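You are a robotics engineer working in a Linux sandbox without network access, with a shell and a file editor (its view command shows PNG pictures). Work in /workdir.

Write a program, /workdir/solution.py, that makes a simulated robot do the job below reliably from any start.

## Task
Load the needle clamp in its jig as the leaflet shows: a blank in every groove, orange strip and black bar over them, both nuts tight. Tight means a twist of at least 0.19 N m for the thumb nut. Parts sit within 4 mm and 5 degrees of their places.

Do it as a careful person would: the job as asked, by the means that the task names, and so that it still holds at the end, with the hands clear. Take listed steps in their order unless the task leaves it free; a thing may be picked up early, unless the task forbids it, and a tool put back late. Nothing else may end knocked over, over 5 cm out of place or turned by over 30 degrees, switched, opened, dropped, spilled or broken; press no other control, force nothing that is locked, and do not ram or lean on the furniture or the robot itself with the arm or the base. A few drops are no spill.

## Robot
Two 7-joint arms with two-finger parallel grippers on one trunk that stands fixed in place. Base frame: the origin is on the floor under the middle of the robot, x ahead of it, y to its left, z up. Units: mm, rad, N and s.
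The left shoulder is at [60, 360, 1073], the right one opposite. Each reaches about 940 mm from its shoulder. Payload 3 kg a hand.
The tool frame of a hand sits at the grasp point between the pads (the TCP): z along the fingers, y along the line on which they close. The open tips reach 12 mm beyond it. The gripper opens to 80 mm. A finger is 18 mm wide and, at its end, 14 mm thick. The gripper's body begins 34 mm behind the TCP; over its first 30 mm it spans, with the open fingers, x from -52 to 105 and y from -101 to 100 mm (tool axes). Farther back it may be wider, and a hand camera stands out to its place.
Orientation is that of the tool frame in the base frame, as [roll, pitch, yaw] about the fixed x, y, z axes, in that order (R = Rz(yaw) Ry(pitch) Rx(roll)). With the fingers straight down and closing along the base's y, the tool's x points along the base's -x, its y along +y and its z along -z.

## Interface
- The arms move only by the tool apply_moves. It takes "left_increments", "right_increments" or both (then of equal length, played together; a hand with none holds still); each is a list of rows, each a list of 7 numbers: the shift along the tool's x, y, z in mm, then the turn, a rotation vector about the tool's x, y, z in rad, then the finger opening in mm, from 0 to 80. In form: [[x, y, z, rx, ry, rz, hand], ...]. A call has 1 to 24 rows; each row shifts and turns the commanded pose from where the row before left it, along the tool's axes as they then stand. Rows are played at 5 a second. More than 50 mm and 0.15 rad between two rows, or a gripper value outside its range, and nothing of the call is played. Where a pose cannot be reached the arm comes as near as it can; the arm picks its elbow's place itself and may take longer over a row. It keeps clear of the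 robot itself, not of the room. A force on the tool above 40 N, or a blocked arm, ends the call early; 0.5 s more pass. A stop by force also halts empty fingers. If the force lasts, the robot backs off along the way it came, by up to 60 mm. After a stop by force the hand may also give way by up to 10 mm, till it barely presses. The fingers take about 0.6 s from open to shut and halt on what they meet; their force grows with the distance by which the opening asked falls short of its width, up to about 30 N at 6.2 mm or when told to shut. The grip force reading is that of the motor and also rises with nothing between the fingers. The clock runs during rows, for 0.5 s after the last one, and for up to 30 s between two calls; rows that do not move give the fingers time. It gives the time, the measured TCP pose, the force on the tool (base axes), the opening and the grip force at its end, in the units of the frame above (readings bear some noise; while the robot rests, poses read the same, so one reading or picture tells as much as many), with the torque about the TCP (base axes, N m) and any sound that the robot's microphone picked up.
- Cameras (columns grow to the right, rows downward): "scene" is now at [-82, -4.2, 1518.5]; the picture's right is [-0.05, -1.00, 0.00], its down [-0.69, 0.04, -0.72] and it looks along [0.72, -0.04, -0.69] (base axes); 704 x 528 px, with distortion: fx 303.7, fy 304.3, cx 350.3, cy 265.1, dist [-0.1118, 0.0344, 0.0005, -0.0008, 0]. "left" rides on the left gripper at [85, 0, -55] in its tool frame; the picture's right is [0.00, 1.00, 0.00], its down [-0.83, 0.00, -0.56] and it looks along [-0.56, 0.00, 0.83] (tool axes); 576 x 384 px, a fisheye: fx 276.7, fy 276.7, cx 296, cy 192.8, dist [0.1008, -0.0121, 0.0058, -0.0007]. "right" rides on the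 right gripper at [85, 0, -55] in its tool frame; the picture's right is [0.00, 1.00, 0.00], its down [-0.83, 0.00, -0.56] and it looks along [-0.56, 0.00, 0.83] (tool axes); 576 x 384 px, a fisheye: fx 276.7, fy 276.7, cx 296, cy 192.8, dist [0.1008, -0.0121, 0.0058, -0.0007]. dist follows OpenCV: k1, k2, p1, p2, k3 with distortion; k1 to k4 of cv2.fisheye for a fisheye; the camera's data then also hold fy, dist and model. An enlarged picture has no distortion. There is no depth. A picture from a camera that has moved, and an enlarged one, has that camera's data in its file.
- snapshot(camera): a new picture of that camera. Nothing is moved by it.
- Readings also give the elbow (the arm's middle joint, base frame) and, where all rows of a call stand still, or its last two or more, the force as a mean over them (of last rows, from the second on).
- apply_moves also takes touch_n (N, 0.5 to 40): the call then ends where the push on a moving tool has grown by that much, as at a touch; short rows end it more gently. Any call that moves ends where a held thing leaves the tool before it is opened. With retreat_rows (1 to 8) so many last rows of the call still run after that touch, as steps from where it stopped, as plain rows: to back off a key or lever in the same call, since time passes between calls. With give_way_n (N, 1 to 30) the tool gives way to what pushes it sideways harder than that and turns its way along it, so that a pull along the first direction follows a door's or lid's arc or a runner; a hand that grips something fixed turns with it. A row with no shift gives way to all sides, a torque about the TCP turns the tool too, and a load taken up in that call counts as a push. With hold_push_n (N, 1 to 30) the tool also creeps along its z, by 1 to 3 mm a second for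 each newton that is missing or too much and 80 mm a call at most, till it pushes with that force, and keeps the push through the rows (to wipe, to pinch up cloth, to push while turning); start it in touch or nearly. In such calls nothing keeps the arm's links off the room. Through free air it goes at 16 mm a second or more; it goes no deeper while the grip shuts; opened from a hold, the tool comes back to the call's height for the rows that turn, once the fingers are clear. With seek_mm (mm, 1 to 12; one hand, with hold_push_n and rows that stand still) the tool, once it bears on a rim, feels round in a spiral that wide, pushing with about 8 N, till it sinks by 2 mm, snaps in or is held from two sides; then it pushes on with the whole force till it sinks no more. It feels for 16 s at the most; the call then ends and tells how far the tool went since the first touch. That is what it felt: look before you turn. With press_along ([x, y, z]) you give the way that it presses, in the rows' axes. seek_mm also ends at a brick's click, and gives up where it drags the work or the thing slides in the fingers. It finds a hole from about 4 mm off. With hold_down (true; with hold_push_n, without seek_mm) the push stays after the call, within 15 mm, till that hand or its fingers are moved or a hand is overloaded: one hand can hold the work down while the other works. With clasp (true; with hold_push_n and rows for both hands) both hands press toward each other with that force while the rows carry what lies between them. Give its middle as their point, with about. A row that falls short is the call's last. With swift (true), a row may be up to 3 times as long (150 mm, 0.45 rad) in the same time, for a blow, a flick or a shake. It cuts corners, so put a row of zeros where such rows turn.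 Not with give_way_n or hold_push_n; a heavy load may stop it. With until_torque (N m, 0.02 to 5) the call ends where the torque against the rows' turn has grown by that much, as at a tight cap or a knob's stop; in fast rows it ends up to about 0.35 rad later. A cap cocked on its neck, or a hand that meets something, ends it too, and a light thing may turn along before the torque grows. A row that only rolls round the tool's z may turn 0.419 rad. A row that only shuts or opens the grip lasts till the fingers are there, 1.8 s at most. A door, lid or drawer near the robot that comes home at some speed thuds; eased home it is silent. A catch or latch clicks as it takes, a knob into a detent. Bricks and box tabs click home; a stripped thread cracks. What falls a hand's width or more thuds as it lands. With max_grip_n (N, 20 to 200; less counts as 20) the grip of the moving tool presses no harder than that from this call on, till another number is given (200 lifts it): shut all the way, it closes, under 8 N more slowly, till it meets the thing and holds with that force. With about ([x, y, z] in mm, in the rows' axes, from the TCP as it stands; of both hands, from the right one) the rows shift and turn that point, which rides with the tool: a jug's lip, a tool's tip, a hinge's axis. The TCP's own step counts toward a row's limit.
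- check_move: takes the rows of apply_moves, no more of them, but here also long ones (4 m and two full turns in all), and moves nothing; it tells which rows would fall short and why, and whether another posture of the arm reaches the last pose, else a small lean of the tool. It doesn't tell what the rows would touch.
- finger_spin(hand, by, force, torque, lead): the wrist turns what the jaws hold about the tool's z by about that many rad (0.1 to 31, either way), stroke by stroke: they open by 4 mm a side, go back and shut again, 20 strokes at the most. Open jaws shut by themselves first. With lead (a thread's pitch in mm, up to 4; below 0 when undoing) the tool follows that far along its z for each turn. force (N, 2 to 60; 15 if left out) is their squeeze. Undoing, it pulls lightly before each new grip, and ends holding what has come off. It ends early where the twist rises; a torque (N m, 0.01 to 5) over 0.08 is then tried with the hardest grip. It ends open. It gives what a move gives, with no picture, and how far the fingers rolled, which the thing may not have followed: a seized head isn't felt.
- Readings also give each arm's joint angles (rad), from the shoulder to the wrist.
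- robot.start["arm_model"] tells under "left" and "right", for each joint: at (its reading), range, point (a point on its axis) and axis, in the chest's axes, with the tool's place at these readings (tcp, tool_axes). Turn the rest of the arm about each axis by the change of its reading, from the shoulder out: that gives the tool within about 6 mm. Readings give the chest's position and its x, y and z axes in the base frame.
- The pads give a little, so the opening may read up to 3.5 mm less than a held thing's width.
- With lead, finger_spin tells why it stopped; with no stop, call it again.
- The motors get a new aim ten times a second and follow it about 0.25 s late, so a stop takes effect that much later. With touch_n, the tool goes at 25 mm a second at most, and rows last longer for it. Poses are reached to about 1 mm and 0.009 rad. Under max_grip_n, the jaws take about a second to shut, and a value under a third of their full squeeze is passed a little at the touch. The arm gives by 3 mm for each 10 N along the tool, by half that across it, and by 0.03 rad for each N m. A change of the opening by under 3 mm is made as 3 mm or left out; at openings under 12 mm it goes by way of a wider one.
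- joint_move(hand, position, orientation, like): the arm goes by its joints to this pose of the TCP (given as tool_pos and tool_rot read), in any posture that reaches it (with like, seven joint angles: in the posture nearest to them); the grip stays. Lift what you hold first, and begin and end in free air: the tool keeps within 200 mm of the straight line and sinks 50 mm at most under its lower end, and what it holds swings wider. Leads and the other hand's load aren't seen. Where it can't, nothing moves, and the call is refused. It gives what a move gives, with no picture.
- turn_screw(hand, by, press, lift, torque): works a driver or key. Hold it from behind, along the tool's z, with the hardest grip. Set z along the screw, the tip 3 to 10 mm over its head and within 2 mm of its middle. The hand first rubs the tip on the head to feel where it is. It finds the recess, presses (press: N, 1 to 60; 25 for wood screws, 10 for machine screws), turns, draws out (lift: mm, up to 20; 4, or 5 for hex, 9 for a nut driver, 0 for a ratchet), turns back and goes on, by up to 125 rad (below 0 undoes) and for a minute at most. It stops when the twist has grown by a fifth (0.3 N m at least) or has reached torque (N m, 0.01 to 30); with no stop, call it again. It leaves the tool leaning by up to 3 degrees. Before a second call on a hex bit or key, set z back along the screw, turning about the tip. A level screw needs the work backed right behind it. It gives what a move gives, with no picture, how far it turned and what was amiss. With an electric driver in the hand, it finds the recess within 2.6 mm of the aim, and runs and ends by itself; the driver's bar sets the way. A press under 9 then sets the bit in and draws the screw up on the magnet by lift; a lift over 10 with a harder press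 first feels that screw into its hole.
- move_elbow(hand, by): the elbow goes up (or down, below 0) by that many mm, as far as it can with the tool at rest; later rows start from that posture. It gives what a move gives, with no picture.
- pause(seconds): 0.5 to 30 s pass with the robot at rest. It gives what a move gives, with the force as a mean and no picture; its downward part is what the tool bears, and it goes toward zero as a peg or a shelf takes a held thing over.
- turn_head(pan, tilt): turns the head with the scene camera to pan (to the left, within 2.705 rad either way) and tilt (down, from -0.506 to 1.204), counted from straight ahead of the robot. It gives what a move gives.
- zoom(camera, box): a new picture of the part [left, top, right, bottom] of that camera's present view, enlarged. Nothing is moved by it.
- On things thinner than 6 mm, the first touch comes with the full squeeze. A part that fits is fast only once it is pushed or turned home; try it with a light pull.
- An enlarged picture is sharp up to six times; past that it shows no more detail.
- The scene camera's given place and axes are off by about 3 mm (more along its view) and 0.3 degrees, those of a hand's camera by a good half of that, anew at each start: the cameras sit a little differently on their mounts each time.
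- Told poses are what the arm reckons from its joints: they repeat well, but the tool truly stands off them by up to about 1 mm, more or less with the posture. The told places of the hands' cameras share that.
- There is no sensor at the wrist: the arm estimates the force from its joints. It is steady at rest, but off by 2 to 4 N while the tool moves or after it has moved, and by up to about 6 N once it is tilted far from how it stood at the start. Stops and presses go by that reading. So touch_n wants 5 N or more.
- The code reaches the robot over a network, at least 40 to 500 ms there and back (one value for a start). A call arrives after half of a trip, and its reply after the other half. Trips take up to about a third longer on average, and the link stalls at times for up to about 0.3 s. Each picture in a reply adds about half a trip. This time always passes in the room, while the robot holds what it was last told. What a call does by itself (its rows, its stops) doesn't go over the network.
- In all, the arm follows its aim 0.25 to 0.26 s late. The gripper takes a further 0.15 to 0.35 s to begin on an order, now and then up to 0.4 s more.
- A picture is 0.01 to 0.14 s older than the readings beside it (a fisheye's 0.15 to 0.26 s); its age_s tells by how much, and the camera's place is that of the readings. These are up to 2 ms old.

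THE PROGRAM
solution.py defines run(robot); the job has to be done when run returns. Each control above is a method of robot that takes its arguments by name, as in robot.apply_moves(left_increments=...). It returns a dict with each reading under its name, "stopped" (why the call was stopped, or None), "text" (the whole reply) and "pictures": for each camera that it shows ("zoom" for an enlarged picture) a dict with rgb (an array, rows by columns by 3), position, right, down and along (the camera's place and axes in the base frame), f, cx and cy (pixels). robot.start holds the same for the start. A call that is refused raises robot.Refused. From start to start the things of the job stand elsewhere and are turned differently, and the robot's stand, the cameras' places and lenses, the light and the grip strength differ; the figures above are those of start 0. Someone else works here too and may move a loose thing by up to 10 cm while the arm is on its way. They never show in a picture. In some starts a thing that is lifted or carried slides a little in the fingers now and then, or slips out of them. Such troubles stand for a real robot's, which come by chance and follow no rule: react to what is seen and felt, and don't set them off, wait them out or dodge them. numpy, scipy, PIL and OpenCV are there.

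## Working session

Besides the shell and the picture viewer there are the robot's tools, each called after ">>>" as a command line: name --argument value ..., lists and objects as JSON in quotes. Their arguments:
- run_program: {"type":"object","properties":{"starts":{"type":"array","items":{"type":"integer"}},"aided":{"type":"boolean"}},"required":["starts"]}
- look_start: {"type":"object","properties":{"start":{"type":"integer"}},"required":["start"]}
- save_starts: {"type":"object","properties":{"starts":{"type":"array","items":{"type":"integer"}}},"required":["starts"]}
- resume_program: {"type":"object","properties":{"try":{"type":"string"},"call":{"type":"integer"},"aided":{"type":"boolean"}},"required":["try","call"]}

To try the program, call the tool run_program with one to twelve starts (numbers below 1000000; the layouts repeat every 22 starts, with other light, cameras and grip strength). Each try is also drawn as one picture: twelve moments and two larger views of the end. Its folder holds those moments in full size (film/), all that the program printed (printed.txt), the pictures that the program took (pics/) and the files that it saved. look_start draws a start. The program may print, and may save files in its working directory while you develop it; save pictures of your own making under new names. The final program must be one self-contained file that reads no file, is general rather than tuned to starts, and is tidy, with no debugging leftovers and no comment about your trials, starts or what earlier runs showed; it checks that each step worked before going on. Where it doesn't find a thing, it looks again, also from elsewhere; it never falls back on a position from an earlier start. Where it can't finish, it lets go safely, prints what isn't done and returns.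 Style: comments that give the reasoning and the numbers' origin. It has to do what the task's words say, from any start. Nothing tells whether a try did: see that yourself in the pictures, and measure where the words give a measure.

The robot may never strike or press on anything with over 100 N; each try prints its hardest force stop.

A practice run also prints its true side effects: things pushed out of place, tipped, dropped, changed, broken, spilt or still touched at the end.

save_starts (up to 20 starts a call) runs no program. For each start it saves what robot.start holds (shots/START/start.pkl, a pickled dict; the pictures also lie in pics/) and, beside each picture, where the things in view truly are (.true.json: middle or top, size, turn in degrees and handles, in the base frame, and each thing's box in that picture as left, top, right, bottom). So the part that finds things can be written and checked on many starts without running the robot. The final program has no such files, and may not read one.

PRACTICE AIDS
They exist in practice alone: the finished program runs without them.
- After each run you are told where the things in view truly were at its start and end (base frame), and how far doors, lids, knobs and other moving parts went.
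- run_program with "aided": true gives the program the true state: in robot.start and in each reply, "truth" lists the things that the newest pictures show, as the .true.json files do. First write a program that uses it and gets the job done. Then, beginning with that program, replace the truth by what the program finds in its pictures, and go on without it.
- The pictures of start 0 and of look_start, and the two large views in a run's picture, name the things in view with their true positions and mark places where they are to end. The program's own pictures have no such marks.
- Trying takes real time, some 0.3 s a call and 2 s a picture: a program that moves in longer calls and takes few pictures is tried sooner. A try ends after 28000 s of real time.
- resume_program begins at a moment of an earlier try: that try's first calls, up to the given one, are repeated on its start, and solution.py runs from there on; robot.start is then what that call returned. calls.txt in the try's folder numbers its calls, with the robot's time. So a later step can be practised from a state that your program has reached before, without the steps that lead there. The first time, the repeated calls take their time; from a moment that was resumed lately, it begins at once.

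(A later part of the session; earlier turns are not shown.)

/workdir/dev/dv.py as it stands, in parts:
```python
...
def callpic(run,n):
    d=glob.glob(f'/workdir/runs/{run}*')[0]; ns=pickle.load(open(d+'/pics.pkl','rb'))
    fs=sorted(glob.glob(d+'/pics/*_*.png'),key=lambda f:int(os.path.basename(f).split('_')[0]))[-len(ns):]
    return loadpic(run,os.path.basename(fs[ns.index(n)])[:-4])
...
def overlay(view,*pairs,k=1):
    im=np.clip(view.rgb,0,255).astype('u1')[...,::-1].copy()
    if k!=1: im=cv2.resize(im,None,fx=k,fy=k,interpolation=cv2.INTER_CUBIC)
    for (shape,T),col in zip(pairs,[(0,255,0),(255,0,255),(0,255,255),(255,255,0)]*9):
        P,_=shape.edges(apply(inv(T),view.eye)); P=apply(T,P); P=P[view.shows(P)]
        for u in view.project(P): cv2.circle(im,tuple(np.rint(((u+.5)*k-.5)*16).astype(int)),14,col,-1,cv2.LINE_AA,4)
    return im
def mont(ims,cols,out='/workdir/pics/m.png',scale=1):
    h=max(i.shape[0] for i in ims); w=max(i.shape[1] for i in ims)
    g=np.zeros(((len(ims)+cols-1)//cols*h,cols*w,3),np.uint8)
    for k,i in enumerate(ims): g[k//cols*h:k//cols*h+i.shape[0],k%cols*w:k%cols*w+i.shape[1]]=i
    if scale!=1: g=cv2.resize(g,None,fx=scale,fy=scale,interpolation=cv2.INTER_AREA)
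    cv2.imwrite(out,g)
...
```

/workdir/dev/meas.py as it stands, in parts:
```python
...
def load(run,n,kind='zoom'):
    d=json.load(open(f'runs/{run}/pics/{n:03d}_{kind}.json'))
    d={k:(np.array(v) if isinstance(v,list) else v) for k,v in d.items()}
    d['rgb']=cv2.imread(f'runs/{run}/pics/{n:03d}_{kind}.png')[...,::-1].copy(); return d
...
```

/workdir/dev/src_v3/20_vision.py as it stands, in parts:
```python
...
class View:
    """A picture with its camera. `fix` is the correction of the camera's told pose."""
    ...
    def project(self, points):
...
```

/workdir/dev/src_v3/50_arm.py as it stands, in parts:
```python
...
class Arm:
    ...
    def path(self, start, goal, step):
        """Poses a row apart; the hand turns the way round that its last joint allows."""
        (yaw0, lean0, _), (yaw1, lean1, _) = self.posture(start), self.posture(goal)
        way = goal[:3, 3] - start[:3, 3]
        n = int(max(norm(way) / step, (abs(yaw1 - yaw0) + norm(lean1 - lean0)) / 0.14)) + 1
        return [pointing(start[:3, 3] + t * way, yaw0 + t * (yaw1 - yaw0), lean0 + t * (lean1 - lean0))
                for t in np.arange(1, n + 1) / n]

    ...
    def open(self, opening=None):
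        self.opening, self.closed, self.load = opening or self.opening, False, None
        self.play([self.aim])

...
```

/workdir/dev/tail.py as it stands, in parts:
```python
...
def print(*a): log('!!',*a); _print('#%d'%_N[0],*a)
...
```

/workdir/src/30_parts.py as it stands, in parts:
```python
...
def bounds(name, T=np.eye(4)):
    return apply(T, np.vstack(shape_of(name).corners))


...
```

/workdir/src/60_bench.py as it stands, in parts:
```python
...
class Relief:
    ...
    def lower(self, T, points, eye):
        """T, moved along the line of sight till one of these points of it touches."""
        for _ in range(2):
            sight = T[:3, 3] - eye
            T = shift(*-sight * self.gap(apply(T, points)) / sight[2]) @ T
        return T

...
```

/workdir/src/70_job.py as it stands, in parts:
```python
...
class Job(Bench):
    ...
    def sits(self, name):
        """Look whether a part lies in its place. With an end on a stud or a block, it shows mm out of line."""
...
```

```bash
cd /workdir && cat src/20_vision.py src/30_parts.py
```

```text
# ---------------------------------------------------------------------------
# Pictures, and fitting a part's edges to them.
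# ---------------------------------------------------------------------------

class View:
    """A picture with its camera. `fix` is the correction of the camera's told pose."""

    def __init__(self, picture, fix=np.eye(4)):
        self.rgb = np.asarray(picture["rgb"], np.float32)
        self.smooth = cv2.GaussianBlur(self.rgb, (0, 0), 0.8)
        axes = np.stack([picture[k] for k in ("right", "down", "along")], 1)
        self.T = pose(picture["position"], Rotation.from_matrix(axes).as_rotvec()) @ fix
        self.focal = np.array([picture["f"], picture.get("fy", picture["f"])])
        self.centre = np.array([picture["cx"], picture["cy"]])
        self.lens, self.dist = picture.get("model"), picture.get("dist")
        self.size = np.array(self.rgb.shape[1::-1])
        self.bright = np.percentile(self.smooth[::4, ::4], 90)
        self.screens = []  # (pose, solids) of whatever may stand in the way
        self.hand = None  # the pose of the hand that took it

    @property
    def eye(self):
        return self.T[:3, 3]

    def project(self, points):
        c = (np.asarray(points, float) - self.eye) @ self.T[:3, :3]
        k = self.dist
        if self.lens == "fisheye":
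            a = np.arctan2(norm(c[..., :2], axis=-1), c[..., 2])[..., None]
            a = np.minimum(a, 1.6)
            xy = unit(c[..., :2]) * a * np.polyval([k[3], k[2], k[1], k[0], 1], a * a)
        else:
            xy = c[..., :2] / np.maximum(c[..., 2:], 1e-3)
            if self.lens:
                r2 = np.minimum((xy ** 2).sum(-1, keepdims=True), 4)
                p = np.array([k[3], k[2]])
                xy = xy * (np.polyval([k[4], k[1], k[0], 1], r2) + 2 * (xy @ p)[..., None]) + p * r2
        return self.centre + self.focal * xy

    def inside(self, pixels, border=3):
        return ((pixels > border) & (pixels < self.size - 1 - border)).all(-1)

    def shows(self, points):
        """Which points are in the picture and not behind a screen."""
        ok = self.inside(self.project(points))
        for T, solids in self.screens:
            back = inv(T)
            ok[ok] = ~hidden(apply(back, self.eye), apply(back, points[ok]), solids, 0.7)
        return ok

    def sample(self, pixels):
        """The colours at a two-dimensional array of pixels."""
        return cv2.remap(self.smooth, pixels.astype(np.float32), None, cv2.INTER_LINEAR,
                         borderMode=cv2.BORDER_REPLICATE)


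def dotted(lines, step):
    """Points every `step` along polylines, with their directions."""
    points, along = [np.zeros((0, 3))], [np.zeros((0, 3))]
    for line in lines:
        line = np.asarray(line, float)
        for a, b in zip(line, line[1:]):
            n = max(1, int(round(norm(b - a) / step)))
            points.append(a + np.outer((np.arange(n) + 0.5) / n, b - a))
            along.append(np.tile(unit(b - a), (n, 1)))
    return np.vstack(points), np.vstack(along)


def ring(x, y, z, radius, n=24):
    # A fitted point is the middle of a chord, so the corners lie a little outside.
    a, radius = np.linspace(0, 2 * np.pi, n + 1), radius / np.cos(np.pi / n)
    return np.stack([x + radius * np.cos(a), y + radius * np.sin(a), np.full(n + 1, z)], 1)


def frame(xs, ys, z):
    return [(xs[i], ys[j], z) for i, j in ((0, 0), (1, 0), (1, 1), (0, 1), (0, 0))]


class Shape:
    """A part: the edges that show in pictures, and convex solids that hide them.

    `rods` (end, end, radius) are cylinders, whose outline depends on the eye.
    A long part's `ends` begin this far from its middle, along y.
    """

    def __init__(self, lines, solids, rods=(), step=2.0, ends=None):
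        self.points, self.along = dotted(lines, step)
        self.rods, self.step, self.ends = rods, step, ends
        self.corners = list(solids)
        self.solids = [planes(s) for s in solids]

    def joined(self, other, T):
        """This shape with the other one fixed to it at T."""
        both = Shape([], self.corners + [apply(T, c) for c in other.corners],
                     list(self.rods) + [(*apply(T, [a, b]), r) for a, b, r in other.rods],
                     self.step, self.ends)
        both.points = np.vstack([self.points, apply(T, other.points)])
        both.along = np.vstack([self.along, other.along @ T[:3, :3].T])
        return both

    def edges(self, eye):
        outline = []
        for a, b, radius in self.rods:
            a, b = np.array(a, float), np.array(b, float)
            axis = unit(b - a)
            to_eye = eye - a - axis * ((eye - a) @ axis)
            near = min(radius / max(norm(to_eye), 1e-6), 1.0)
            for side in (-1, 1):
                off = near * unit(to_eye) + side * np.sqrt(1 - near ** 2) * np.cross(axis, unit(to_eye))
                outline.append([a + radius * off, b + radius * off])
        points, along = dotted(outline, self.step)
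        points, along = np.vstack([self.points, points]), np.vstack([self.along, along])
        seen = self.visible(eye, points)
        return points[seen], along[seen]

    def visible(self, eye, points):
        # The solids are shrunk, so that an edge is not hidden by its own faces.
        return ~hidden(eye, points, self.solids, -0.15)

    def could_be(self, view, points, rate, colour, change):
        """Which changes of colour across the edge points could be this part's edges."""
        return True


def profiles(view, shape, T, reach):
    """The contrast across each visible edge point, out to `reach` mm either side.

    Gives the contrast by pixel of offset, the pixels a mm at each point, how each
    point's offset changes with a small move in the part's own axes, and the points.
    """
    points, along = shape.edges(apply(inv(T), view.eye))
    seen = view.shows(apply(T, points))
    points, along = points[seen], along[seen]
    if not len(points):
        return None
    here = apply(T, points)
    pixels = view.project(here)
    tangent = unit(view.project(apply(T, points + 0.1 * along)) - pixels)
    normal = tangent[:, ::-1] * (1, -1)
    rate = np.stack([10 * ((view.project(here + 0.1 * axis) - pixels) * normal).sum(1)
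                     for axis in T[:3, :3].T], 1)
    scale = norm(rate, axis=1)
    offsets = span(np.clip(reach * scale.max(), 3, 150) + 2, 1)
    grid = pixels[:, None] + offsets[:, None] * normal[:, None]
    colour = sum(view.sample(grid + k * tangent[:, None]) for k in (-3, -1.5, 0, 1.5, 3)) / 5
    # Contrast counts against the local brightness: the black bar on the dark jig matters too.
    change = np.gradient(colour, axis=1)
    contrast = norm(change, axis=2) / np.sqrt(colour.mean(2) + 15)
    contrast *= view.inside(grid, 1) & shape.could_be(view, points, rate, colour, change)
    return contrast, scale, np.hstack([rate, np.cross(points, rate)]), points


FAINT = 0.3  # contrast that grain alone stays under


def search(views, shape, T, moves, blur):
    """The pose, out of T and these small moves (rows of six), that puts most edges on contrast."""
    reach = norm(moves[:, :3], axis=1).max() + norm(moves[:, 3:], axis=1).max() * 125
    score = np.zeros(len(moves))
    for view in views:
        found = profiles(view, shape, T, reach)
        if found is None:
            continue
        contrast, scale, jacobian, _ = (a[::1 + len(a) // 500] for a in found)
        width = max(blur * np.median(scale), 1.0)
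        merit = cv2.dilate(contrast / (contrast + 3 * FAINT), np.ones((1, 2 * int(width) + 1)))
        merit = cv2.GaussianBlur(merit, (2 * int(2 * width) + 1, 1), width)
        last = merit.shape[1] - 1
        for row, slope in zip(merit, jacobian):
            score += row[np.clip(np.rint(moves @ slope + last / 2), 0, last).astype(int)]
    best = moves[np.argmax(score)]
    return T @ pose(best[:3], best[3:])


def grid_moves(**axes):
    """All combinations of steps along x, y, z and about them (rx, ry, rz); each is (limit, step)."""
    spans = [span(*axes[name]) if name in axes else [0.0] for name in ("x", "y", "z", "rx", "ry", "rz")]
    return np.array(list(itertools.product(*spans)))


def nearest_edges(view, shape, T, width):
    """For each edge point: how a move shifts it and how far off its edge shows, both in units of
    `width` mm, how plain that edge is, and which end of the part it tells of (-1, 1, or 0 for none)."""
    found = profiles(view, shape, T, 2 * width)
    if found is None:
        return np.zeros((0, 6)), np.zeros(0), np.zeros(0), np.zeros(0)
    contrast, scale, jacobian, points = found
    left, mid, right = contrast[:, :-2], contrast[:, 1:-1], contrast[:, 2:]
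    offset = np.arange(mid.shape[1]) - mid.shape[1] // 2 \
        + 0.5 * (right - left) / np.maximum(2 * mid - left - right, 1e-6)
    slack = np.maximum(width * scale, 1.2)[:, None]
    merit = np.where((mid > left) & (mid >= right) & (mid > FAINT),
                     mid / (mid + 3 * FAINT) / (1 + (offset / slack) ** 2) ** 2, 0)
    pick = np.arange(len(mid)), merit.argmax(1)
    end = np.sign(points[:, 1]) * (np.abs(points[:, 1]) > (shape.ends or np.inf)) * (np.abs(jacobian[:, 1]) > 0.3 * scale)
    return jacobian / slack, np.where(merit[pick] > 0, (offset / slack)[pick], 9), merit[pick], end


def fit(views, shape, T, spread, reach=1.5):
    """Fit the shape's edges to the views, starting from T.

    `spread` is how far each of the six coordinates is expected to be off (0 holds it).
    Gives the pose and the share of the visible edge points that found their edge.
    """
    spread = np.maximum(spread, 1e-6)
    moved = np.zeros(6)
    for width in (reach, reach, 0.6 * reach, 0.6, 0.4, 0.3, 0.3):
        rows, gaps, merit, end = map(np.concatenate, zip(*[nearest_edges(v, shape, T, width) for v in views]))
        step = np.linalg.solve((rows.T * merit) @ rows + np.diag(spread ** -2.0),
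                               (rows.T * merit) @ gaps - moved / spread ** 2)
        T, moved = T @ pose(step[:3], step[3:]), moved + step
    hits = np.abs(gaps) < 1
    # Long edges and rows of teeth match just as well a tooth further on, so each end that is in
    # view has to match too. The ends are short and rounded, and get a tenth for free.
    shares = [hits[end == side].mean() + 0.1 for side in (-1, 1) if (end == side).sum() >= 15]
    return T, min(shares + [hits.sum() / max(len(hits), 30)])


# ---------------------------------------------------------------------------
# The parts, as measured in close-up pictures. Each has its origin in the middle
# of its underside, x across the clamp (away from the comb), y along it, z up.
# ---------------------------------------------------------------------------

SIDES = (-1, 1)
PITCH = 18.0
GROOVES = PITCH * (np.arange(10) - 4.5)
STUDS = np.array([[-9.0, -110.0], [-9.0, 110.0]])
STUD_TOP = 42.0
PLATE = 10.0  # thickness of the jig's plate
TABLE_DEPTH = (-275.0, 125.0)  # the jig is bolted down: the table's edge and the leaflet are this far from its pocket
BLANK_RADIUS = 1.6
BLANK_SEAT = np.array([-40.7, 0.0, 12.0 + BLANK_RADIUS])  # midway between the two end stops
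STRIP_SEAT = 15.2  # height of the blanks' tops in the jaw
STRIP_THICK, BAR_THICK = 6.0, 10.0
STUD_OUT = STUD_TOP - STRIP_SEAT - STRIP_THICK - BAR_THICK  # how far a stud stands out of the bar
NUT_RADIUS, NUT_BOSS, NUT_HEIGHT = 12.9, 9.9, 13.0
NUT_BORE = 5.0  # a nut sinks this far over its stud before the thread meets it
CARRIER = 20.0  # the pallet and the rest hold their parts this high over the table


def teeth(xs, flank, crest):
    """Edges and solids of a row of V notches, whose floors lie 12 mm high."""
    lines, solids = [], []
    for y, s in itertools.product(GROOVES, SIDES):
        foot, top = y + s * flank, y + s * crest
        lines += [[(x, top, 20) for x in xs], [(x, foot, 12) for x in xs]]
        lines += [[(x, foot, 12), (x, top, 20)] for x in xs]
    for y in np.append(GROOVES - PITCH / 2, 90):
        wide, narrow = (np.clip([y - PITCH / 2 + d, y + PITCH / 2 - d], -90, 90) for d in (flank, crest))
        solids.append(np.vstack([box(xs, wide, [12]), box(xs, narrow, [20])]))
    return lines, solids


def jig_shape():
    """The origin is the middle of the pocket's floor."""
    lines, solids = teeth((-101.9, -88.7), 1.35, 7.2)
    lines += [frame((-108.8, -104.75), (-90, 90), 20), frame((-119.3, 44.3), (-149.7, 149.7), 0),
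              [(-108.8, -90, 0), (-108.8, 90, 0)]]
    solids += [box((-108.8, -104.75), (-90, 90), (0, 20)), box((-104.8, -88.7), (-90, 90), (0, 12)),
               box((-119.5, 44.5), (-150, 150), (-PLATE, 0))]
    for s in SIDES:
        for xs, ys in (((-36.2, -28.6), (97.6, 122)), ((28.6, 36.2), (97.6, 122)), ((-26.3, 26.3), (127.5, 137.2))):
            lines.append(frame(xs, s * np.array(ys), 8))
            solids.append(box(xs, s * np.array(ys), (0, 8)))
        solids += [drum(x, s * 135, 5, (0, 6)) for x in (-102, -57)]  # the heads of its bolts
    return Shape(lines, solids, ends=89.9)


def jaw_shape():
    lines, solids = teeth((8.6, 21.4), 1.15, 7.4)
    lines += [frame((-26, 26), (-125, 125), 0), frame((23.4, 26), (-90, 90), 20)]
    solids += [box((-26, 26), (-125, 125), (0, 12)), box((23.4, 26), (-90, 90), (12, 20))]
    for y, s in itertools.product(GROOVES, SIDES):
        lines += [[(-26, y + s * half, z), (6, y + s * half, z)] for half, z in ((1.15, 12), (3.4, 15))]
    for y in np.append(GROOVES - PITCH / 2, 90):
        solids.append(box((-26, 6), np.clip([y - 5.6, y + 5.6], -90, 90), (12, 15)))
    rods = []
    for s, (x, y) in zip(SIDES, STUDS):
        lines += [[(-26, s * 90, 12), (-26, s * 125, 12), (26, s * 125, 12), (26, s * 90, 12)],
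                  frame((-24, 6), (s * 94.2, s * 125), 15), [(23.4, s * 90, 12), (23.4, s * 90, 20)],
                  [(26, s * 90, 12), (26, s * 90, 20)]]
        solids += [box((-24, 6), (s * 94.2, s * 125), (12, 15)), drum(x, y, 2.9, (15, STUD_TOP - 1))]
        rods.append(((x, y, 16), (x, y, STUD_TOP - 1), 2.9))
        lines.append(ring(x, y, STUD_TOP, 2.05, 8))
    return Shape(lines, solids, rods, ends=89.9)


class Plank(Shape):
    """The strip or the bar: a 244 x 28 mm flat with a 7.5 mm hole for each stud.

    On the jaw there are other edges all round it. Its own are told by their `tint`:
    the way that the colour changes from outside to inside.
    """

    def __init__(self, thick, half, tint):
        lines = [frame((-half, half), (-121.85, 121.85), z) for z in (0.15, thick - 0.15)]
        lines += [ring(0, y, z, 3.75) for y in STUDS[:, 1] for z in (0.15, thick)]
        super().__init__(lines, [box((-13.85, 13.85), (-121.85, 121.85), (0.15, thick - 0.15))], step=1.5, ends=89.9)
        self.thick, self.tint = thick, unit(np.array(tint))

    @staticmethod
    def from_hole(points):
        return (points - np.outer(np.sign(points[:, 1]), STUDS[1, 1] * Y)) * (1, 1, 0)

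    def visible(self, eye, points):
        on_top = eye + (points - eye) * (self.thick - eye[2]) / (points[:, 2:] - eye[2])
        return super().visible(eye, points) | (norm(self.from_hole(on_top), axis=1) < 3.5)

    def could_be(self, view, points, rate, colour, change):
        inward = np.where(norm(self.from_hole(points), axis=1)[:, None] < 5, self.from_hole(points),
                          np.clip(points, -108 * Y, 108 * Y) - points * (1, 1, 0))
        change = change * np.sign((rate * inward).sum(1))[:, None, None]
        # A sheen can make the black bar lighter than the dark jig, so dim edges pass either way.
        return (unit(change) @ self.tint > 0.25) | (colour.max(2) < 0.35 * view.bright) & (self.tint < 0).all()


class Nut(Shape):
    """A knurled wheel on a short boss."""

    def __init__(self):
        lines = [ring(0, 0, NUT_HEIGHT - 0.5, NUT_RADIUS - 0.2, 48), ring(0, 0, 3.2, NUT_RADIUS - 0.1, 48),
                 ring(0, 0, 0.1, NUT_BOSS, 48), ring(0, 0, NUT_HEIGHT, 3.3), ring(0, 0, 0, 3.3)]
        solids = [drum(0, 0, NUT_RADIUS - 0.2, (3.2, NUT_HEIGHT - 0.5)), drum(0, 0, NUT_BOSS, (0, 4))]
        super().__init__(lines, solids, [((0, 0, 3.5), (0, 0, NUT_HEIGHT - 1), NUT_RADIUS)], step=1.0)

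    def could_be(self, view, points, rate, colour, change):
        # Brass borders on most of its edges; only the shaded knurl looks grey. It is yellower than the strip.
        r, g, b = np.moveaxis(colour, 2, 0)
        return ((r > 1.5 * b + 3) & (g - b > 0.5 * (r - b))).any(1).mean() > 0.4


def blank_shape():
    """The origin is its centre; it lies along x."""
    r = BLANK_RADIUS
    a = np.linspace(0, 2 * np.pi, 13)
    ends = [np.stack([np.full(13, 59.8 * s), r * np.cos(a), r * np.sin(a)], 1) for s in SIDES]
    return Shape(ends, [np.vstack(ends)], [((-59, 0, 0), (59, 0, 0), r)], step=1.5)


def pallet_shape():
    lines, solids = [frame((-65.8, 65.8), (-99.8, 99.8), 6)], [box((-66, 66), (-100, 100), (0, 6))]
    for s in SIDES:
        xs = (38 * s, 46 * s)
        solids.append(box(xs, (-90, 90), (6, CARRIER)))
        for y in np.append(GROOVES - PITCH / 2, 90):
            ys = np.clip([y - 5.2, y + 5.2], -90, 90)
            lines.append(frame(xs, ys, 24))
            solids.append(box(xs, ys, (CARRIER, 24)))
    return Shape(lines, solids)


def rest_shape():
    rails = [((-55, 55), (70 * s, 80 * s)) for s in SIDES]
    return Shape([frame((-60, 60), (-90, 90), 6)] + [frame(*rail, CARRIER) for rail in rails],
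                 [box((-60, 60), (-90, 90), (0, 6))] + [box(*rail, (6, CARRIER)) for rail in rails])


JIG, JAW, NUT, BLANK = jig_shape(), jaw_shape(), Nut(), blank_shape()
STRIP, BAR = Plank(STRIP_THICK, 14.05, (1, 0, -1)), Plank(BAR_THICK, 13.95, (-1, -1, -1))
PALLET, REST = pallet_shape(), rest_shape()
SHAPES = {"jig": JIG, "jaw": JAW, "strip": STRIP, "bar": BAR, "nut": NUT, "blank": BLANK,
          "pallet": PALLET, "rest": REST}


def shape_of(name):
    """A thing's name begins with its kind."""
    return SHAPES[name.split()[0]]


def bounds(name, T=np.eye(4)):
    return apply(T, np.vstack(shape_of(name).corners))


def width_of(name):
    """The width at which the fingers take a part: its lesser one."""
    return np.ptp(bounds(name)[:, :2], axis=0).min()


# ---------------------------------------------------------------------------
# The hand, in its tool frame, as measured in pictures of it.
# ---------------------------------------------------------------------------

TIP, FINGER = 12.0, 14.5  # how far a finger reaches beyond the TCP, and how thick it is
CAMERA = np.array([85.0, 0.0, -55.0])


def pad_shape(opening):
    """The outlines of the two black pads, as the hand's own camera sees them."""
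    outlines = ([(6.4, 0.3, 11.55), (6.4, 9, 11.55)],
                [(-8.4, 8, -5.35), (-8.4, 0, -5.35), (-8.7, 0, 1.1)],
                [(-8.85, 0, 5.75), (-8.6, 0, 8.8), (-6.75, 0, 11.05), (-2.2, 0, 12.15)],
                [(2.25, 0, 12.15), (6.4, 0, 11.55)],
                [(8.7, 9.4, -5.35), (8.7, 9.3, 7)],
                [(8.1, 8.2, -5.4), (-8.5, 8.2, -5.4)])
    return Shape([(np.array(line) + Y * opening / 2) * (1, s, 1) for s in SIDES for line in outlines], [], step=0.8)


def hand_corners(opening):
    """The hand as convex solids: the fingers first, then the rest."""
    solids = []
    for s in SIDES:
        def across(*ys):
            return s * (opening / 2 + np.array(ys))
        solids.append(box((-9, 9), across(0, FINGER), (-5.5, TIP)))
        solids.append(np.vstack([box((-9, 9), across(8, 15), [-5.5]), box((-10.5, 10.5), across(18, 26), [-24])]))
        solids.append(box((-10.5, 10.5), across(10, 26), (-34, -24)))
    body = np.vstack([box((-17, 17), (-93, 93), [-34]), box((-21, 21), (-101, 101), [-42]),
                      box((-32, 32), (-104, 104), [-110])])
    camera = np.array([(x, y, z) for x, z in ((89, -47), (108, -68), (92, -84), (70, -60)) for y in (-14, 14)])
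    stalk = np.array([(x, y, z) for x, z in ((80, -66), (80, -80), (25, -88), (25, -102)) for y in (-7, 7)])
    return solids + [body, box((-52, -26), (-17, 17), (-83, -42)), drum(0, 0, 46, (-100, -230)), camera, stalk]
```

```bash
cd /workdir && cat src/40_spot.py; cat dev/m_chaos.py; cat dev/off.py; cat dev/dv.py; cat dev/build.py; cat dev/lg.sh; cat dev/ed.py
```

```text
# ---------------------------------------------------------------------------
# Spotting parts by colour, in a picture laid flat onto the table.
# ---------------------------------------------------------------------------

AREA = np.array([[440.0, -660.0], [1000.0, 660.0]])  # the corners of what the arms reach


def table_grid(z, step):
    xs, ys = (np.arange(low, high, step) for low, high in AREA.T)
    return np.stack(np.meshgrid(xs, ys, [z], indexing="ij"), -1)[:, :, 0]


def colour_mask(view, colour, table):
    """Which pixels have this colour, judged against the grey of the table top."""
    pixels = view.project(table_grid(table, 10))
    seen = view.sample(pixels)[view.inside(pixels)]
    if len(seen) < 20:
        return np.zeros(view.rgb.shape[:2], np.float32)
    grey = seen[np.ptp(seen, axis=1) <= 0.35 * seen.max(1)]
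    grey = grey if len(grey) >= 20 else seen
    white = np.median(grey[grey.sum(1) >= np.median(grey.sum(1))], axis=0)
    r, g, b = np.moveaxis(view.smooth / np.maximum(white, 1), 2, 0)
    warm = (r - b > 0.4 * r) & (r > 0.12)
    yellow = (g - b) / np.maximum(r - b, 1e-3)  # 0 for red, 1 for yellow
    blue = (b - r > 0.35 * b) & (b > g) & (b > 0.15)
    brightest = np.maximum(np.maximum(r, g), b)
    # Bare steel has no colour of its own. It outshines a dark ground, and is lighter or darker than the table.
    around = cv2.medianBlur(view.smooth[..., 1].astype(np.uint8), 13) / white[1]
    return {"thin": (np.where(around < 0.6, g - around, np.abs(g - around)) > 0.03 + 0.12 * around) & ~blue,
            "red": warm & (yellow < 0.17),
            "orange": warm & (yellow > 0.2) & (yellow < 0.54),
            "brass": warm & (yellow > 0.54) & (yellow < 1.0),
            "blue": blue,
            "dark": (brightest < 0.6) & ~blue & ~warm,
            "black": (brightest < 0.27) & ~blue & ~warm}[colour].astype(np.float32)


# For each shape: its colour, the height at which that shows, the patch that has
# it (x from, x to, half the length), and a patch inside it that hasn't.
LOOKS = {
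    JIG: ("dark", 0, (-119.5, 44.5, 150), (-109, -85, 90)),
    JAW: ("red", 18, (22, 27, 90), None),
    STRIP: ("orange", 4, (-15, 15, 122), None),
    BAR: ("black", 6, (-15, 15, 122), None),
    NUT: ("brass", 8, (-11, 11, 11), None),
    BLANK: ("thin", 0, (-60, 60, 1.6), None),
    PALLET: ("blue", 6, (-66, 66, 100), None),
    REST: ("blue", 6, (-60, 60, 90), None),
}


def paint_out(mask, view, colour, things):
    """Clear the mask where these things account for it: any edge is thin, too."""
    for name, T in things.items():
        shape = shape_of(name)
        if colour == "thin":
            for pixel in np.rint(view.project(apply(T, shape.edges(apply(inv(T), view.eye))[0]))):
                cv2.circle(mask, (int(pixel[0]), int(pixel[1])), 2 if shape is BLANK else 4, 0, -1)
        elif colour == LOOKS[shape][0]:
            cv2.fillConvexPoly(mask, cv2.convexHull(np.rint(view.project(bounds(name, T))).astype(np.int32)), 0)
    return mask


def spot(view, shape, z, table, count, known):
    """Rough poses at height z where the shape's colour patch shows, apart from the known things; the best first."""
    colour, height, patch, gap = LOOKS[shape]
    step = 2.0
    mask = paint_out(colour_mask(view, colour, table), view, colour, known)
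    grid = table_grid(z + height, step / 2)
    pixels = view.project(grid).astype(np.float32)
    mask = cv2.remap(mask, pixels, None, cv2.INTER_LINEAR) * view.inside(pixels)
    if shape is BLANK:  # the table's edge, its legs and the leaflet's foot look much like one
        behind = view.eye + (grid - view.eye) * (table - view.eye[2]) / (z - view.eye[2])
        x = apply(inv(known["jig"]), behind)[..., 0]
        mask *= (x > TABLE_DEPTH[0] + 15) & (x < TABLE_DEPTH[1] - 15)
    mask = cv2.resize(mask, None, fx=0.5, fy=0.5, interpolation=cv2.INTER_AREA)

    reach = span(np.hypot(max(-patch[0], patch[1]), patch[2]) + 12, step)
    u, v = np.meshgrid(reach, reach, indexing="ij")
    half_turn = patch[0] == -patch[1]
    yaws = [0.0] if shape is NUT else np.arange(-90, 90 if half_turn else 270, 2 if shape in (JAW, BLANK) else 4) * DEG
    best, best_yaw = np.full(mask.shape, -1, np.float32), np.zeros(mask.shape)
    for yaw in yaws:
        x, y = u * np.cos(yaw) + v * np.sin(yaw), v * np.cos(yaw) - u * np.sin(yaw)

        def within(low, high, half, grow=0):
            return (x >= low - grow) & (x <= high + grow) & (np.abs(y) <= half + grow)

        core, rim = within(*patch), within(*patch, 12) & ~within(*patch, 5)
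        kernel = core / core.sum() - rim / rim.sum()
        if gap:
            kernel -= 0.2 * within(*gap) / within(*gap).sum()
        score = cv2.filter2D(mask, -1, kernel.astype(np.float32), borderType=cv2.BORDER_CONSTANT)
        best_yaw[score > best] = yaw
        best = np.maximum(best, score)

    # A patch that lies half on the thing gets nearly half of its score.
    found, least = [], max(0.2, best.max() / 2)
    for _ in range(count):
        i, j = np.unravel_index(np.argmax(best), best.shape)
        if best[i, j] < least:
            break
        found.append(flat((*(AREA[0] + step * np.array([i, j]) + 0.5), z), best_yaw[i, j]))
        around = apply(found[-1], box((patch[0] - 12, patch[1] + 12), (-patch[2] - 12, patch[2] + 12), [0]))
        cv2.fillConvexPoly(best, cv2.convexHull(((around[:, :2] - AREA[0])[:, ::-1] / step).astype(np.int32)), -1)
    return found


_KINDS={'jaw':0.15,'strip':0.15,'bar':0.15,'blank':0.8,'nut':1.0}
_rng=[None]; _DROP={}; _route=Bench.route
def _chaos_route(self,arm,goal):
    if _rng[0] is None:
        _rng[0]=r=np.random.default_rng(int(self.left.lens['rgb'].sum()))
        for k,p in _KINDS.items():
            if r.random()<p: _DROP[k]=[int(r.integers({'blank':10,'nut':4}.get(k,1))),0.15+0.7*r.random()]
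        note('drops',{k:(v[0],round(v[1],2)) for k,v in _DROP.items()})
    kind=arm.load and arm.load.split()[0]
    if kind in _DROP:
        _DROP[kind][0]-=1
        if _DROP[kind][0]<0:
            frac=_DROP.pop(kind)[1]
            def move(*goals):
                del arm.move
                poses=[arm.aim]
                for g in goals: poses+=arm.path(poses[-1],g,45)+[g]
                poses=poses[1:]; k=int(frac*len(poses)); poses+=[poses[-1]]*3
                name=arm.load
                while k>20: arm.play(poses[:20]); poses=poses[20:]; k-=20
                a=max(k-2,0); poses=poses[:k+3]
                steps=[inv(p)@q for p,q in zip([arm.aim]+poses,poses)]
                rows=[[*map(float,(*d[:3,3],*rotvec(d),0 if i<a else width_of(name)+9))] for i,d in enumerate(steps)]
                arm.reply=arm.robot.apply_moves(**{arm.side+'_increments':rows}); arm.aim=arm.pose
                note('dropped',name,'near',poses[k][:3,3].round())
                arm.play([arm.aim])
                raise Mishap('it stuck')
            arm.move=move
    return _route(self,arm,goal)
Bench.route=_chaos_route
_fi=Bench.find_in
def _find_in(self,arm,view,name):
    r=_fi(self,arm,view,name)
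    if _N[0]>30: _truth()
    return r
Bench.find_in=_find_in
exec(open('/workdir/dev/dv.py').read())
import time
def offjob(pkl):
    st=pickle.load(open(pkl,'rb')); job=Job.__new__(Job); st.pop('_n')
    for side in('left','right'):
        a=Arm.__new__(Arm); a.__dict__.update(st.pop('_'+side)); a.reply={side+'_grip_width':80.0}; setattr(job,side,a)
    job.__dict__.update(st); return job
import glob,json,pickle,sys,os
import numpy as np, cv2
_src=''.join(open(f).read() for f in sorted(glob.glob('/workdir/src/*.py')))
exec(compile(_src,'solution','exec'),globals())
np.set_printoptions(precision=2,suppress=True,linewidth=160)
def callpic(run,n):
    d=glob.glob(f'/workdir/runs/{run}*')[0]; ns=pickle.load(open(d+'/pics.pkl','rb'))
    fs=sorted(glob.glob(d+'/pics/*_*.png'),key=lambda f:int(os.path.basename(f).split('_')[0]))[-len(ns):]
    return loadpic(run,os.path.basename(fs[ns.index(n)])[:-4])
def loadpic(run,n):
    f=glob.glob(f'/workdir/runs/{run}*/pics/{n:03d}_*.json')[0] if isinstance(n,int) else glob.glob(f'/workdir/runs/{run}*/pics/{n}.json')[0]
    d={k:(np.array(v) if isinstance(v,list) else v) for k,v in json.load(open(f)).items()}
    d['rgb']=cv2.imread(f[:-4]+'png')[...,::-1].copy(); return d
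def overlay(view,*pairs,k=1):
    im=np.clip(view.rgb,0,255).astype('u1')[...,::-1].copy()
    if k!=1: im=cv2.resize(im,None,fx=k,fy=k,interpolation=cv2.INTER_CUBIC)
    for (shape,T),col in zip(pairs,[(0,255,0),(255,0,255),(0,255,255),(255,255,0)]*9):
        P,_=shape.edges(apply(inv(T),view.eye)); P=apply(T,P); P=P[view.shows(P)]
        for u in view.project(P): cv2.circle(im,tuple(np.rint(((u+.5)*k-.5)*16).astype(int)),14,col,-1,cv2.LINE_AA,4)
    return im
def mont(ims,cols,out='/workdir/pics/m.png',scale=1):
    h=max(i.shape[0] for i in ims); w=max(i.shape[1] for i in ims)
    g=np.zeros(((len(ims)+cols-1)//cols*h,cols*w,3),np.uint8)
    for k,i in enumerate(ims): g[k//cols*h:k//cols*h+i.shape[0],k%cols*w:k%cols*w+i.shape[1]]=i
    if scale!=1: g=cv2.resize(g,None,fx=scale,fy=scale,interpolation=cv2.INTER_AREA)
    cv2.imwrite(out,g)
def toolT(d,h):
    return pose(d[h+'_tool_pos'],Rotation.from_euler('xyz',d[h+'_tool_rot']).as_rotvec())
def show(T): return '%s %s'%(T[:3,3],rotvec(T)/DEG)
def fitsheet(run,ns,cols=3,out='/workdir/pics/m.png',k=1,plain=False,scale=1,last=3):
    """overlay the fits made on pictures ns of a run"""
    d=glob.glob(f'/workdir/runs/{run}*')[0]; F=pickle.load(open(d+'/fits.pkl','rb')); ims=[]
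    for n in ns:
        pic=callpic(run,n); mine=[(dict(vs)[n],nm,T,q) for vs,nm,T,q in F if n in dict(vs)]
        v=View(pic,mine[0][0] if mine else np.eye(4))
        mine=[m for m in mine if m[1] in globals()][-last:]
        im=overlay(v,*([] if plain else [(globals()[nm],T) for _,nm,T,q in mine]),k=k)
        cv2.putText(im,f'{n} '+' '.join(f'{nm}:{q:.2f}' for _,nm,T,q in mine),(3,14),0,0.45,(0,255,255),1); ims.append(im)
    mont(ims,cols,out,scale)
"""build.py [dev [main-file] [state.pkl]]: make solution.py from src/, with or without the logging tail."""
import sys,glob,base64
src=''.join(open(f).read() for f in sorted(glob.glob('/workdir/src/*.py'))).rstrip()+'\n'
if len(sys.argv)>1:
    src+='\n\n'+open('/workdir/dev/tail.py').read()
    for a in sys.argv[2:]:
        if a.endswith('.pkl'): src+='\n_STATE=%r\n'%base64.b64encode(open(a,'rb').read())
        else: src+='\n'+open(a).read()
open('/workdir/solution.py','w').write(src)
compile(src,'solution.py','exec'); print(len(src.splitlines()),'lines')
#!/bin/bash
# lg.sh run from to : the log between two calls, without the bulk of the fits
awk -v a=$2 -v b=$3 '/^#[0-9]+ /{n=substr($1,2)+0} n>=a && n<=b' /workdir/runs/$1/log.txt | grep -v "${4:-fit NUT\|fit BLANK\|TRUTH\|gleams\|TEXT}" | sed 's/ q \[.*//; s/stopped in row/stop/; s/apply_ //' | cut -c1-${5:-150}
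def sub(f,a,b,n=1):
    s=open(f).read(); assert s.count(a)>=1,(f,a); assert n!=1 or s.count(a)==1,(f,a,s.count(a)); open(f,'w').write(s.replace(a,b))
def between(f,a,b,new):
    s=open(f).read(); i=s.index(a); j=s.index(b,i) if b else len(s); open(f,'w').write(s[:i]+new+s[j:])
G,V,P,S,A,B,J=['/workdir/src/'+x for x in '10_geometry.py 20_vision.py 30_parts.py 40_spot.py 50_arm.py 60_bench.py 70_job.py'.split()]
```

```bash
cd /workdir && cp -r src dev/src_v4 && cat dev/tail.py && cat dev/t6.py && ls runs | tail -20 && ls runs/027_start72 && grep -n "sits" runs/02[67]_*/log.txt | head -80
```

```text
import pickle as _pk, base64 as _b64, time as _time, sys as _sys
np.set_printoptions(precision=2,suppress=True,linewidth=200)
_LOG=open('log.txt','w'); _print=print
def log(*a,**k): _print(*a,file=_LOG,flush=True,**k)
def print(*a): log('!!',*a); _print('#%d'%_N[0],*a)
note=print
_STATE=None; _N=[0]; _FITS=[]; _PICS=[]; _T0=_time.time()
def _show(T): return '%s %s'%(T[:3,3],rotvec(T)/DEG)
def _name(shape):
    for k,v in globals().items():
        if isinstance(v,Shape) and v.points is shape.points and k.isupper(): return k
    return 'shape'
class _Spy:
    def __init__(s,r): s._r=r; s.start=r.start; s.Refused=r.Refused
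    def __getattr__(s,n):
        f=getattr(s._r,n)
        def g(**k):
            r=f(**k); _N[0]+=1
            for p in r.get('pictures',{}).values(): p['n']=_N[0]; _PICS.append(_N[0])
            if n not in('zoom','snapshot','check_move','pause'):
                h=k.get('hand') or ('left' if 'left_increments' in k else 'right')
                o={a:b for a,b in k.items() if not a.endswith('increments') and a!='hand'}
                log('#%d t%.0f %s %s rows%d %s -> %s w%.1f g%.0f F%s %s'%(_N[0],r['t'],n[:6],h[0],len(k.get(h+'_increments',[])),o or '',np.array(r[h+'_tool_pos']),r[h+'_grip_width'],r[h+'_gripper_force'],np.array(r[h+'_contact_force']),(r['stopped'] or '')[:230]),'q',np.round(r[h+'_joint angles'],1))
                extra=[l for l in r['text'].split('\n') if not l.startswith(('t:','left_','right_','chest','head'))]
                if n not in('apply_moves','pause') or 'reach' in r['text'] or 'sound' in r['text'] or 'hold_push_n' in k or 'until_torque' in k: log('    TEXT',' | '.join(extra)[:700],'torque',r[h+'_ft_torque'])
                if r['stopped'] and 'changed by as much' not in r['stopped'] and 'twist at' not in r['stopped']: note(h,r['stopped'][:150])
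                if 'reach' in r['text']: note('reach')
                if 'sound' in r['text']: note([l for l in r['text'].split('\n') if 'sound' in l])
            if 'truth' in r: _TRUTH[0]=r['truth']
            return r
        return g
_TRUTH=[None]
def _truth():
    t=_TRUTH[0]
    if t: log('   TRUTH','; '.join('%s %s y%s t%s'%(x['name'][-6:],x['centre'],x['yaw'],x['tilt']) for x in (t['things'] if isinstance(t,dict) else t)))
_vinit=View.__init__
def _vi(s,picture,fix=np.eye(4)):
    _vinit(s,picture,fix); s.n=picture.get('n',0); s.fix=fix
View.__init__=_vi
_fit=fit
def fit(views,shape,T,spread,reach=1.5):
    T1,q=_fit(views,shape,T,spread,reach)
    if not _QUIET[0]:
        _,g,_,e=map(np.concatenate,zip(*[nearest_edges(v,shape,T1,0.3) for v in views]))
        log('   fit',_name(shape),[v.n for v in views],_show(T1),'q%.2f'%q,'moved',(inv(T)@T1)[:3,3],' '.join('%d:%.2f'%((e==s).sum(),(abs(g[e==s])<1).mean()) for s in(-1,0,1) if (e==s).any()))
    _FITS.append(([(v.n,v.fix) for v in views],_name(shape),T1,q))
    return T1,q
_QUIET=[False]
def _save(job,tag):
    st={k:v for k,v in job.__dict__.items() if k not in('robot','left','right','arms')}
    for a in (job.left,job.right):
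        d={k:v for k,v in a.__dict__.items() if k not in('robot','reply')}
        d['lens']=dict(d['lens'],rgb=np.zeros((384,576,3),np.uint8)[:1,:1]); st['_'+a.side]=d
    st['_n']=_N[0]
    _pk.dump(st,open('state_%03d_%s.pkl'%(_N[0],tag),'wb')); log('== checkpoint',tag,'call',_N[0],'real %.0f s'%(_time.time()-_T0))
def _load(robot):
    st=_pk.loads(_b64.b64decode(_STATE)); job=Job.__new__(Job); _N[0]=st.pop('_n')
    for side in('left','right'):
        a=Arm.__new__(Arm); a.__dict__.update(st.pop('_'+side)); a.robot=robot; a.reply=robot.start
        a.lens['rgb']=np.zeros((384,576,3),np.uint8); setattr(job,side,a)
    job.__dict__.update(st); job.robot=robot
    if 'left_tool_pos' not in robot.start:
        job.left.reply=job.right.reply=robot.pause(seconds=0.5)
    return job
def _wrap(name):
    f=getattr(Job,name)
    def g(self,*a,**k):
        tag=name+''.join('_'+str(x).replace(' ','') for x in a if isinstance(x,(str,int,np.integer)))
        _save(self,tag); return f(self,*a,**k)
    setattr(Job,name,g)
for _n in ('install','load_blank','fetch_nut','run_down','tighten','cover_blanks'):
    if hasattr(Job,_n): _wrap(_n)
def _tap(owner,name,fmt):
    f=getattr(owner,name) if owner else globals()[name]
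    def g(*a,**k):
        r=f(*a,**k); log('   '+name,fmt(r,*a)); return r
    setattr(owner,name,g) if owner else globals().__setitem__(name,g)
_tap(Job,'see_nut',lambda r,*a:r)
_tap(Job,'see_held',lambda r,s,arm:_show(arm.held))
_tap(Bench,'find_in',lambda r,s,arm,v,name:(name,v.n,r,_show(s.loose[name]) if r else ''))
_tap(Job,'gleams_in',lambda r,s,v,k:'%d %.2f'%(k,gleam(v,s.groove(k),-42,5)))
_tap(Arm,'twists',lambda r,*a:r)
_tap(Job,'wring',lambda r,*a:r)
_run=globals().get('run')
def _main(robot): _run(robot)
def run(robot):
    try: _main(_Spy(robot))
    finally:
        _pk.dump(_FITS,open('fits.pkl','wb')); _pk.dump(_PICS,open('pics.pkl','wb')); log('real %.0f s, cpu %.0f s'%(_time.time()-_T0,_time.process_time()))
exec(open('/workdir/dev/off.py').read())
job=offjob(sorted(glob.glob('/workdir/runs/026_start55/state_3*'))[-1]); job.missing.clear()
class Done(Exception): pass
def take(arm,name,opening,plan):
    G=plan(); 
    if G is None: print('  no room'); raise Done
    T=job.loose[name]@G; print('  ',arm.side,'take',show(T),'lean %.0f'%(180-tilt(T)/DEG)); arm.held=inv(G); arm.load=name
def set_down(arm,T): print('   put',show(T),'tilt %.0f'%(tilt(T)/DEG),'lean %.0f'%(180-tilt(T@inv(arm.held))/DEG)); raise Done
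job.take,job.set_down=take,set_down
def lying(c,yaw,lie): return flat(c,yaw*DEG)@turn(Y,lie*DEG)@shift(z=-6.5)
t=job.table
for tag,T in (('on blanks',lying((761,9,770.7),-89,33)),('back',lying((656,-112,t+6.5),0,180)),('back edge',lying((569,-66,t+6.5),0,180)),('rim',lying((653,-85,t+12.9),40,90)),('rim',lying((670,-61,t+12.9),-100,90)),('rim',lying((670,-61,t+12.9),170,90)),('upright on blanks',lying((761,-50,771.7),0,0))):
    print(tag); job.loose['nut 1']=T; job.seated.pop('nut 1',None); t0=time.time()
    try: job.fetch_nut('nut 1')
    except Done: pass
    print('   %.0fs'%(time.time()-t0),flush=True)
025_start49
025_start50
025_start54
025_start55
026_start47
026_start48
026_start49
026_start51
026_start52
026_start53
026_start54
026_start55
027_start66
027_start67
027_start68
027_start69
027_start70
027_start71
027_start72
027_start73
calls.txt
film
film.png
fits.pkl
log.txt
pics
pics.pkl
printed.txt
solution.py
state_031_install_jaw.pkl
state_051_cover_blanks.pkl
state_051_load_blank.pkl
state_066_load_blank.pkl
state_079_load_blank.pkl
state_092_load_blank.pkl
state_105_load_blank.pkl
state_118_load_blank.pkl
state_131_load_blank.pkl
state_144_load_blank.pkl
state_157_load_blank.pkl
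state_170_load_blank.pkl
state_188_install_strip.pkl
state_209_install_bar.pkl
state_219_install_bar.pkl
state_260_install_bar.pkl
state_279_fetch_nut_nut0.pkl
state_291_fetch_nut_nut1.pkl
state_300_fetch_nut_nut1.pkl
state_321_fetch_nut_nut0.pkl
state_321_run_down_nut0.pkl
state_342_fetch_nut_nut1.pkl
state_342_run_down_nut1.pkl
state_389_tighten_nut1.pkl
state_440_tighten_nut0.pkl
```

```bash
cd /workdir && cat > dev/t8.py <<'EOF'
exec(open('/workdir/dev/off.py').read())
import re
out=[]
for d in sorted(glob.glob('/workdir/runs/02[67]_*')):
    run=os.path.basename(d); F=pickle.load(open(d+'/fits.pkl','rb'))
    sts=sorted(glob.glob(d+'/state_*.pkl'))
    for s in sts:
        n=int(os.path.basename(s).split('_')[1]); tag=os.path.basename(s)[10:-4]
        mine=[(dict(vs)[n],nm,T,q) for vs,nm,T,q in F if n in dict(vs)]
        if len(mine)==2 and mine[-1][1] in('STRIP','BAR') and mine[0][1]=='shape':
            out.append((run,n,s,mine[-1][1].lower(),mine[-1][0],mine[0][2],mine[-1][2],mine[-1][3])); print(run,n,tag,mine[-1][1],'%.2f'%mine[-1][3])
pickle.dump(out,open('/workdir/dev/sits.pkl','wb'))
ims=[]
for run,n,s,name,fix,jig,T,q in out:
    v=View(callpic(run,n),fix); im=overlay(v); u=v.project(bounds(name,T)); x0,y0=np.maximum(u.min(0)-25,0).astype(int); 
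    im=im[y0:y0+90,x0:x0+480].copy(); cv2.putText(im,f'{run} {n} {q:.2f}',(3,12),0,0.45,(0,255,255),1); ims.append(im)
mont(ims,3)
EOF
python dev/t8.py
```

```text
026_start47 329 fetch_nut_nut0 BAR 0.63
026_start51 235 install_bar STRIP 0.77
026_start51 275 fetch_nut_nut0 BAR 0.67
026_start53 253 install_bar STRIP 0.89
026_start53 276 fetch_nut_nut0 BAR 0.87
026_start54 294 install_bar STRIP 0.90
026_start54 334 fetch_nut_nut0 BAR 0.83
026_start55 251 install_bar STRIP 0.87
026_start55 295 fetch_nut_nut0 BAR 0.77
027_start66 278 install_bar STRIP 0.81
027_start66 341 fetch_nut_nut0 BAR 0.82
027_start67 236 install_bar STRIP 0.89
027_start67 255 fetch_nut_nut0 BAR 0.83
027_start68 281 install_bar STRIP 0.89
027_start68 300 fetch_nut_nut0 BAR 0.91
027_start70 276 install_bar STRIP 0.75
027_start70 295 fetch_nut_nut0 BAR 0.67
027_start71 221 install_bar STRIP 0.79
027_start71 240 fetch_nut_nut0 BAR 0.71
027_start72 209 install_bar STRIP 0.81
027_start72 260 install_bar BAR 0.53
027_start73 233 install_bar STRIP 0.91
027_start73 252 fetch_nut_nut0 BAR 0.78
```

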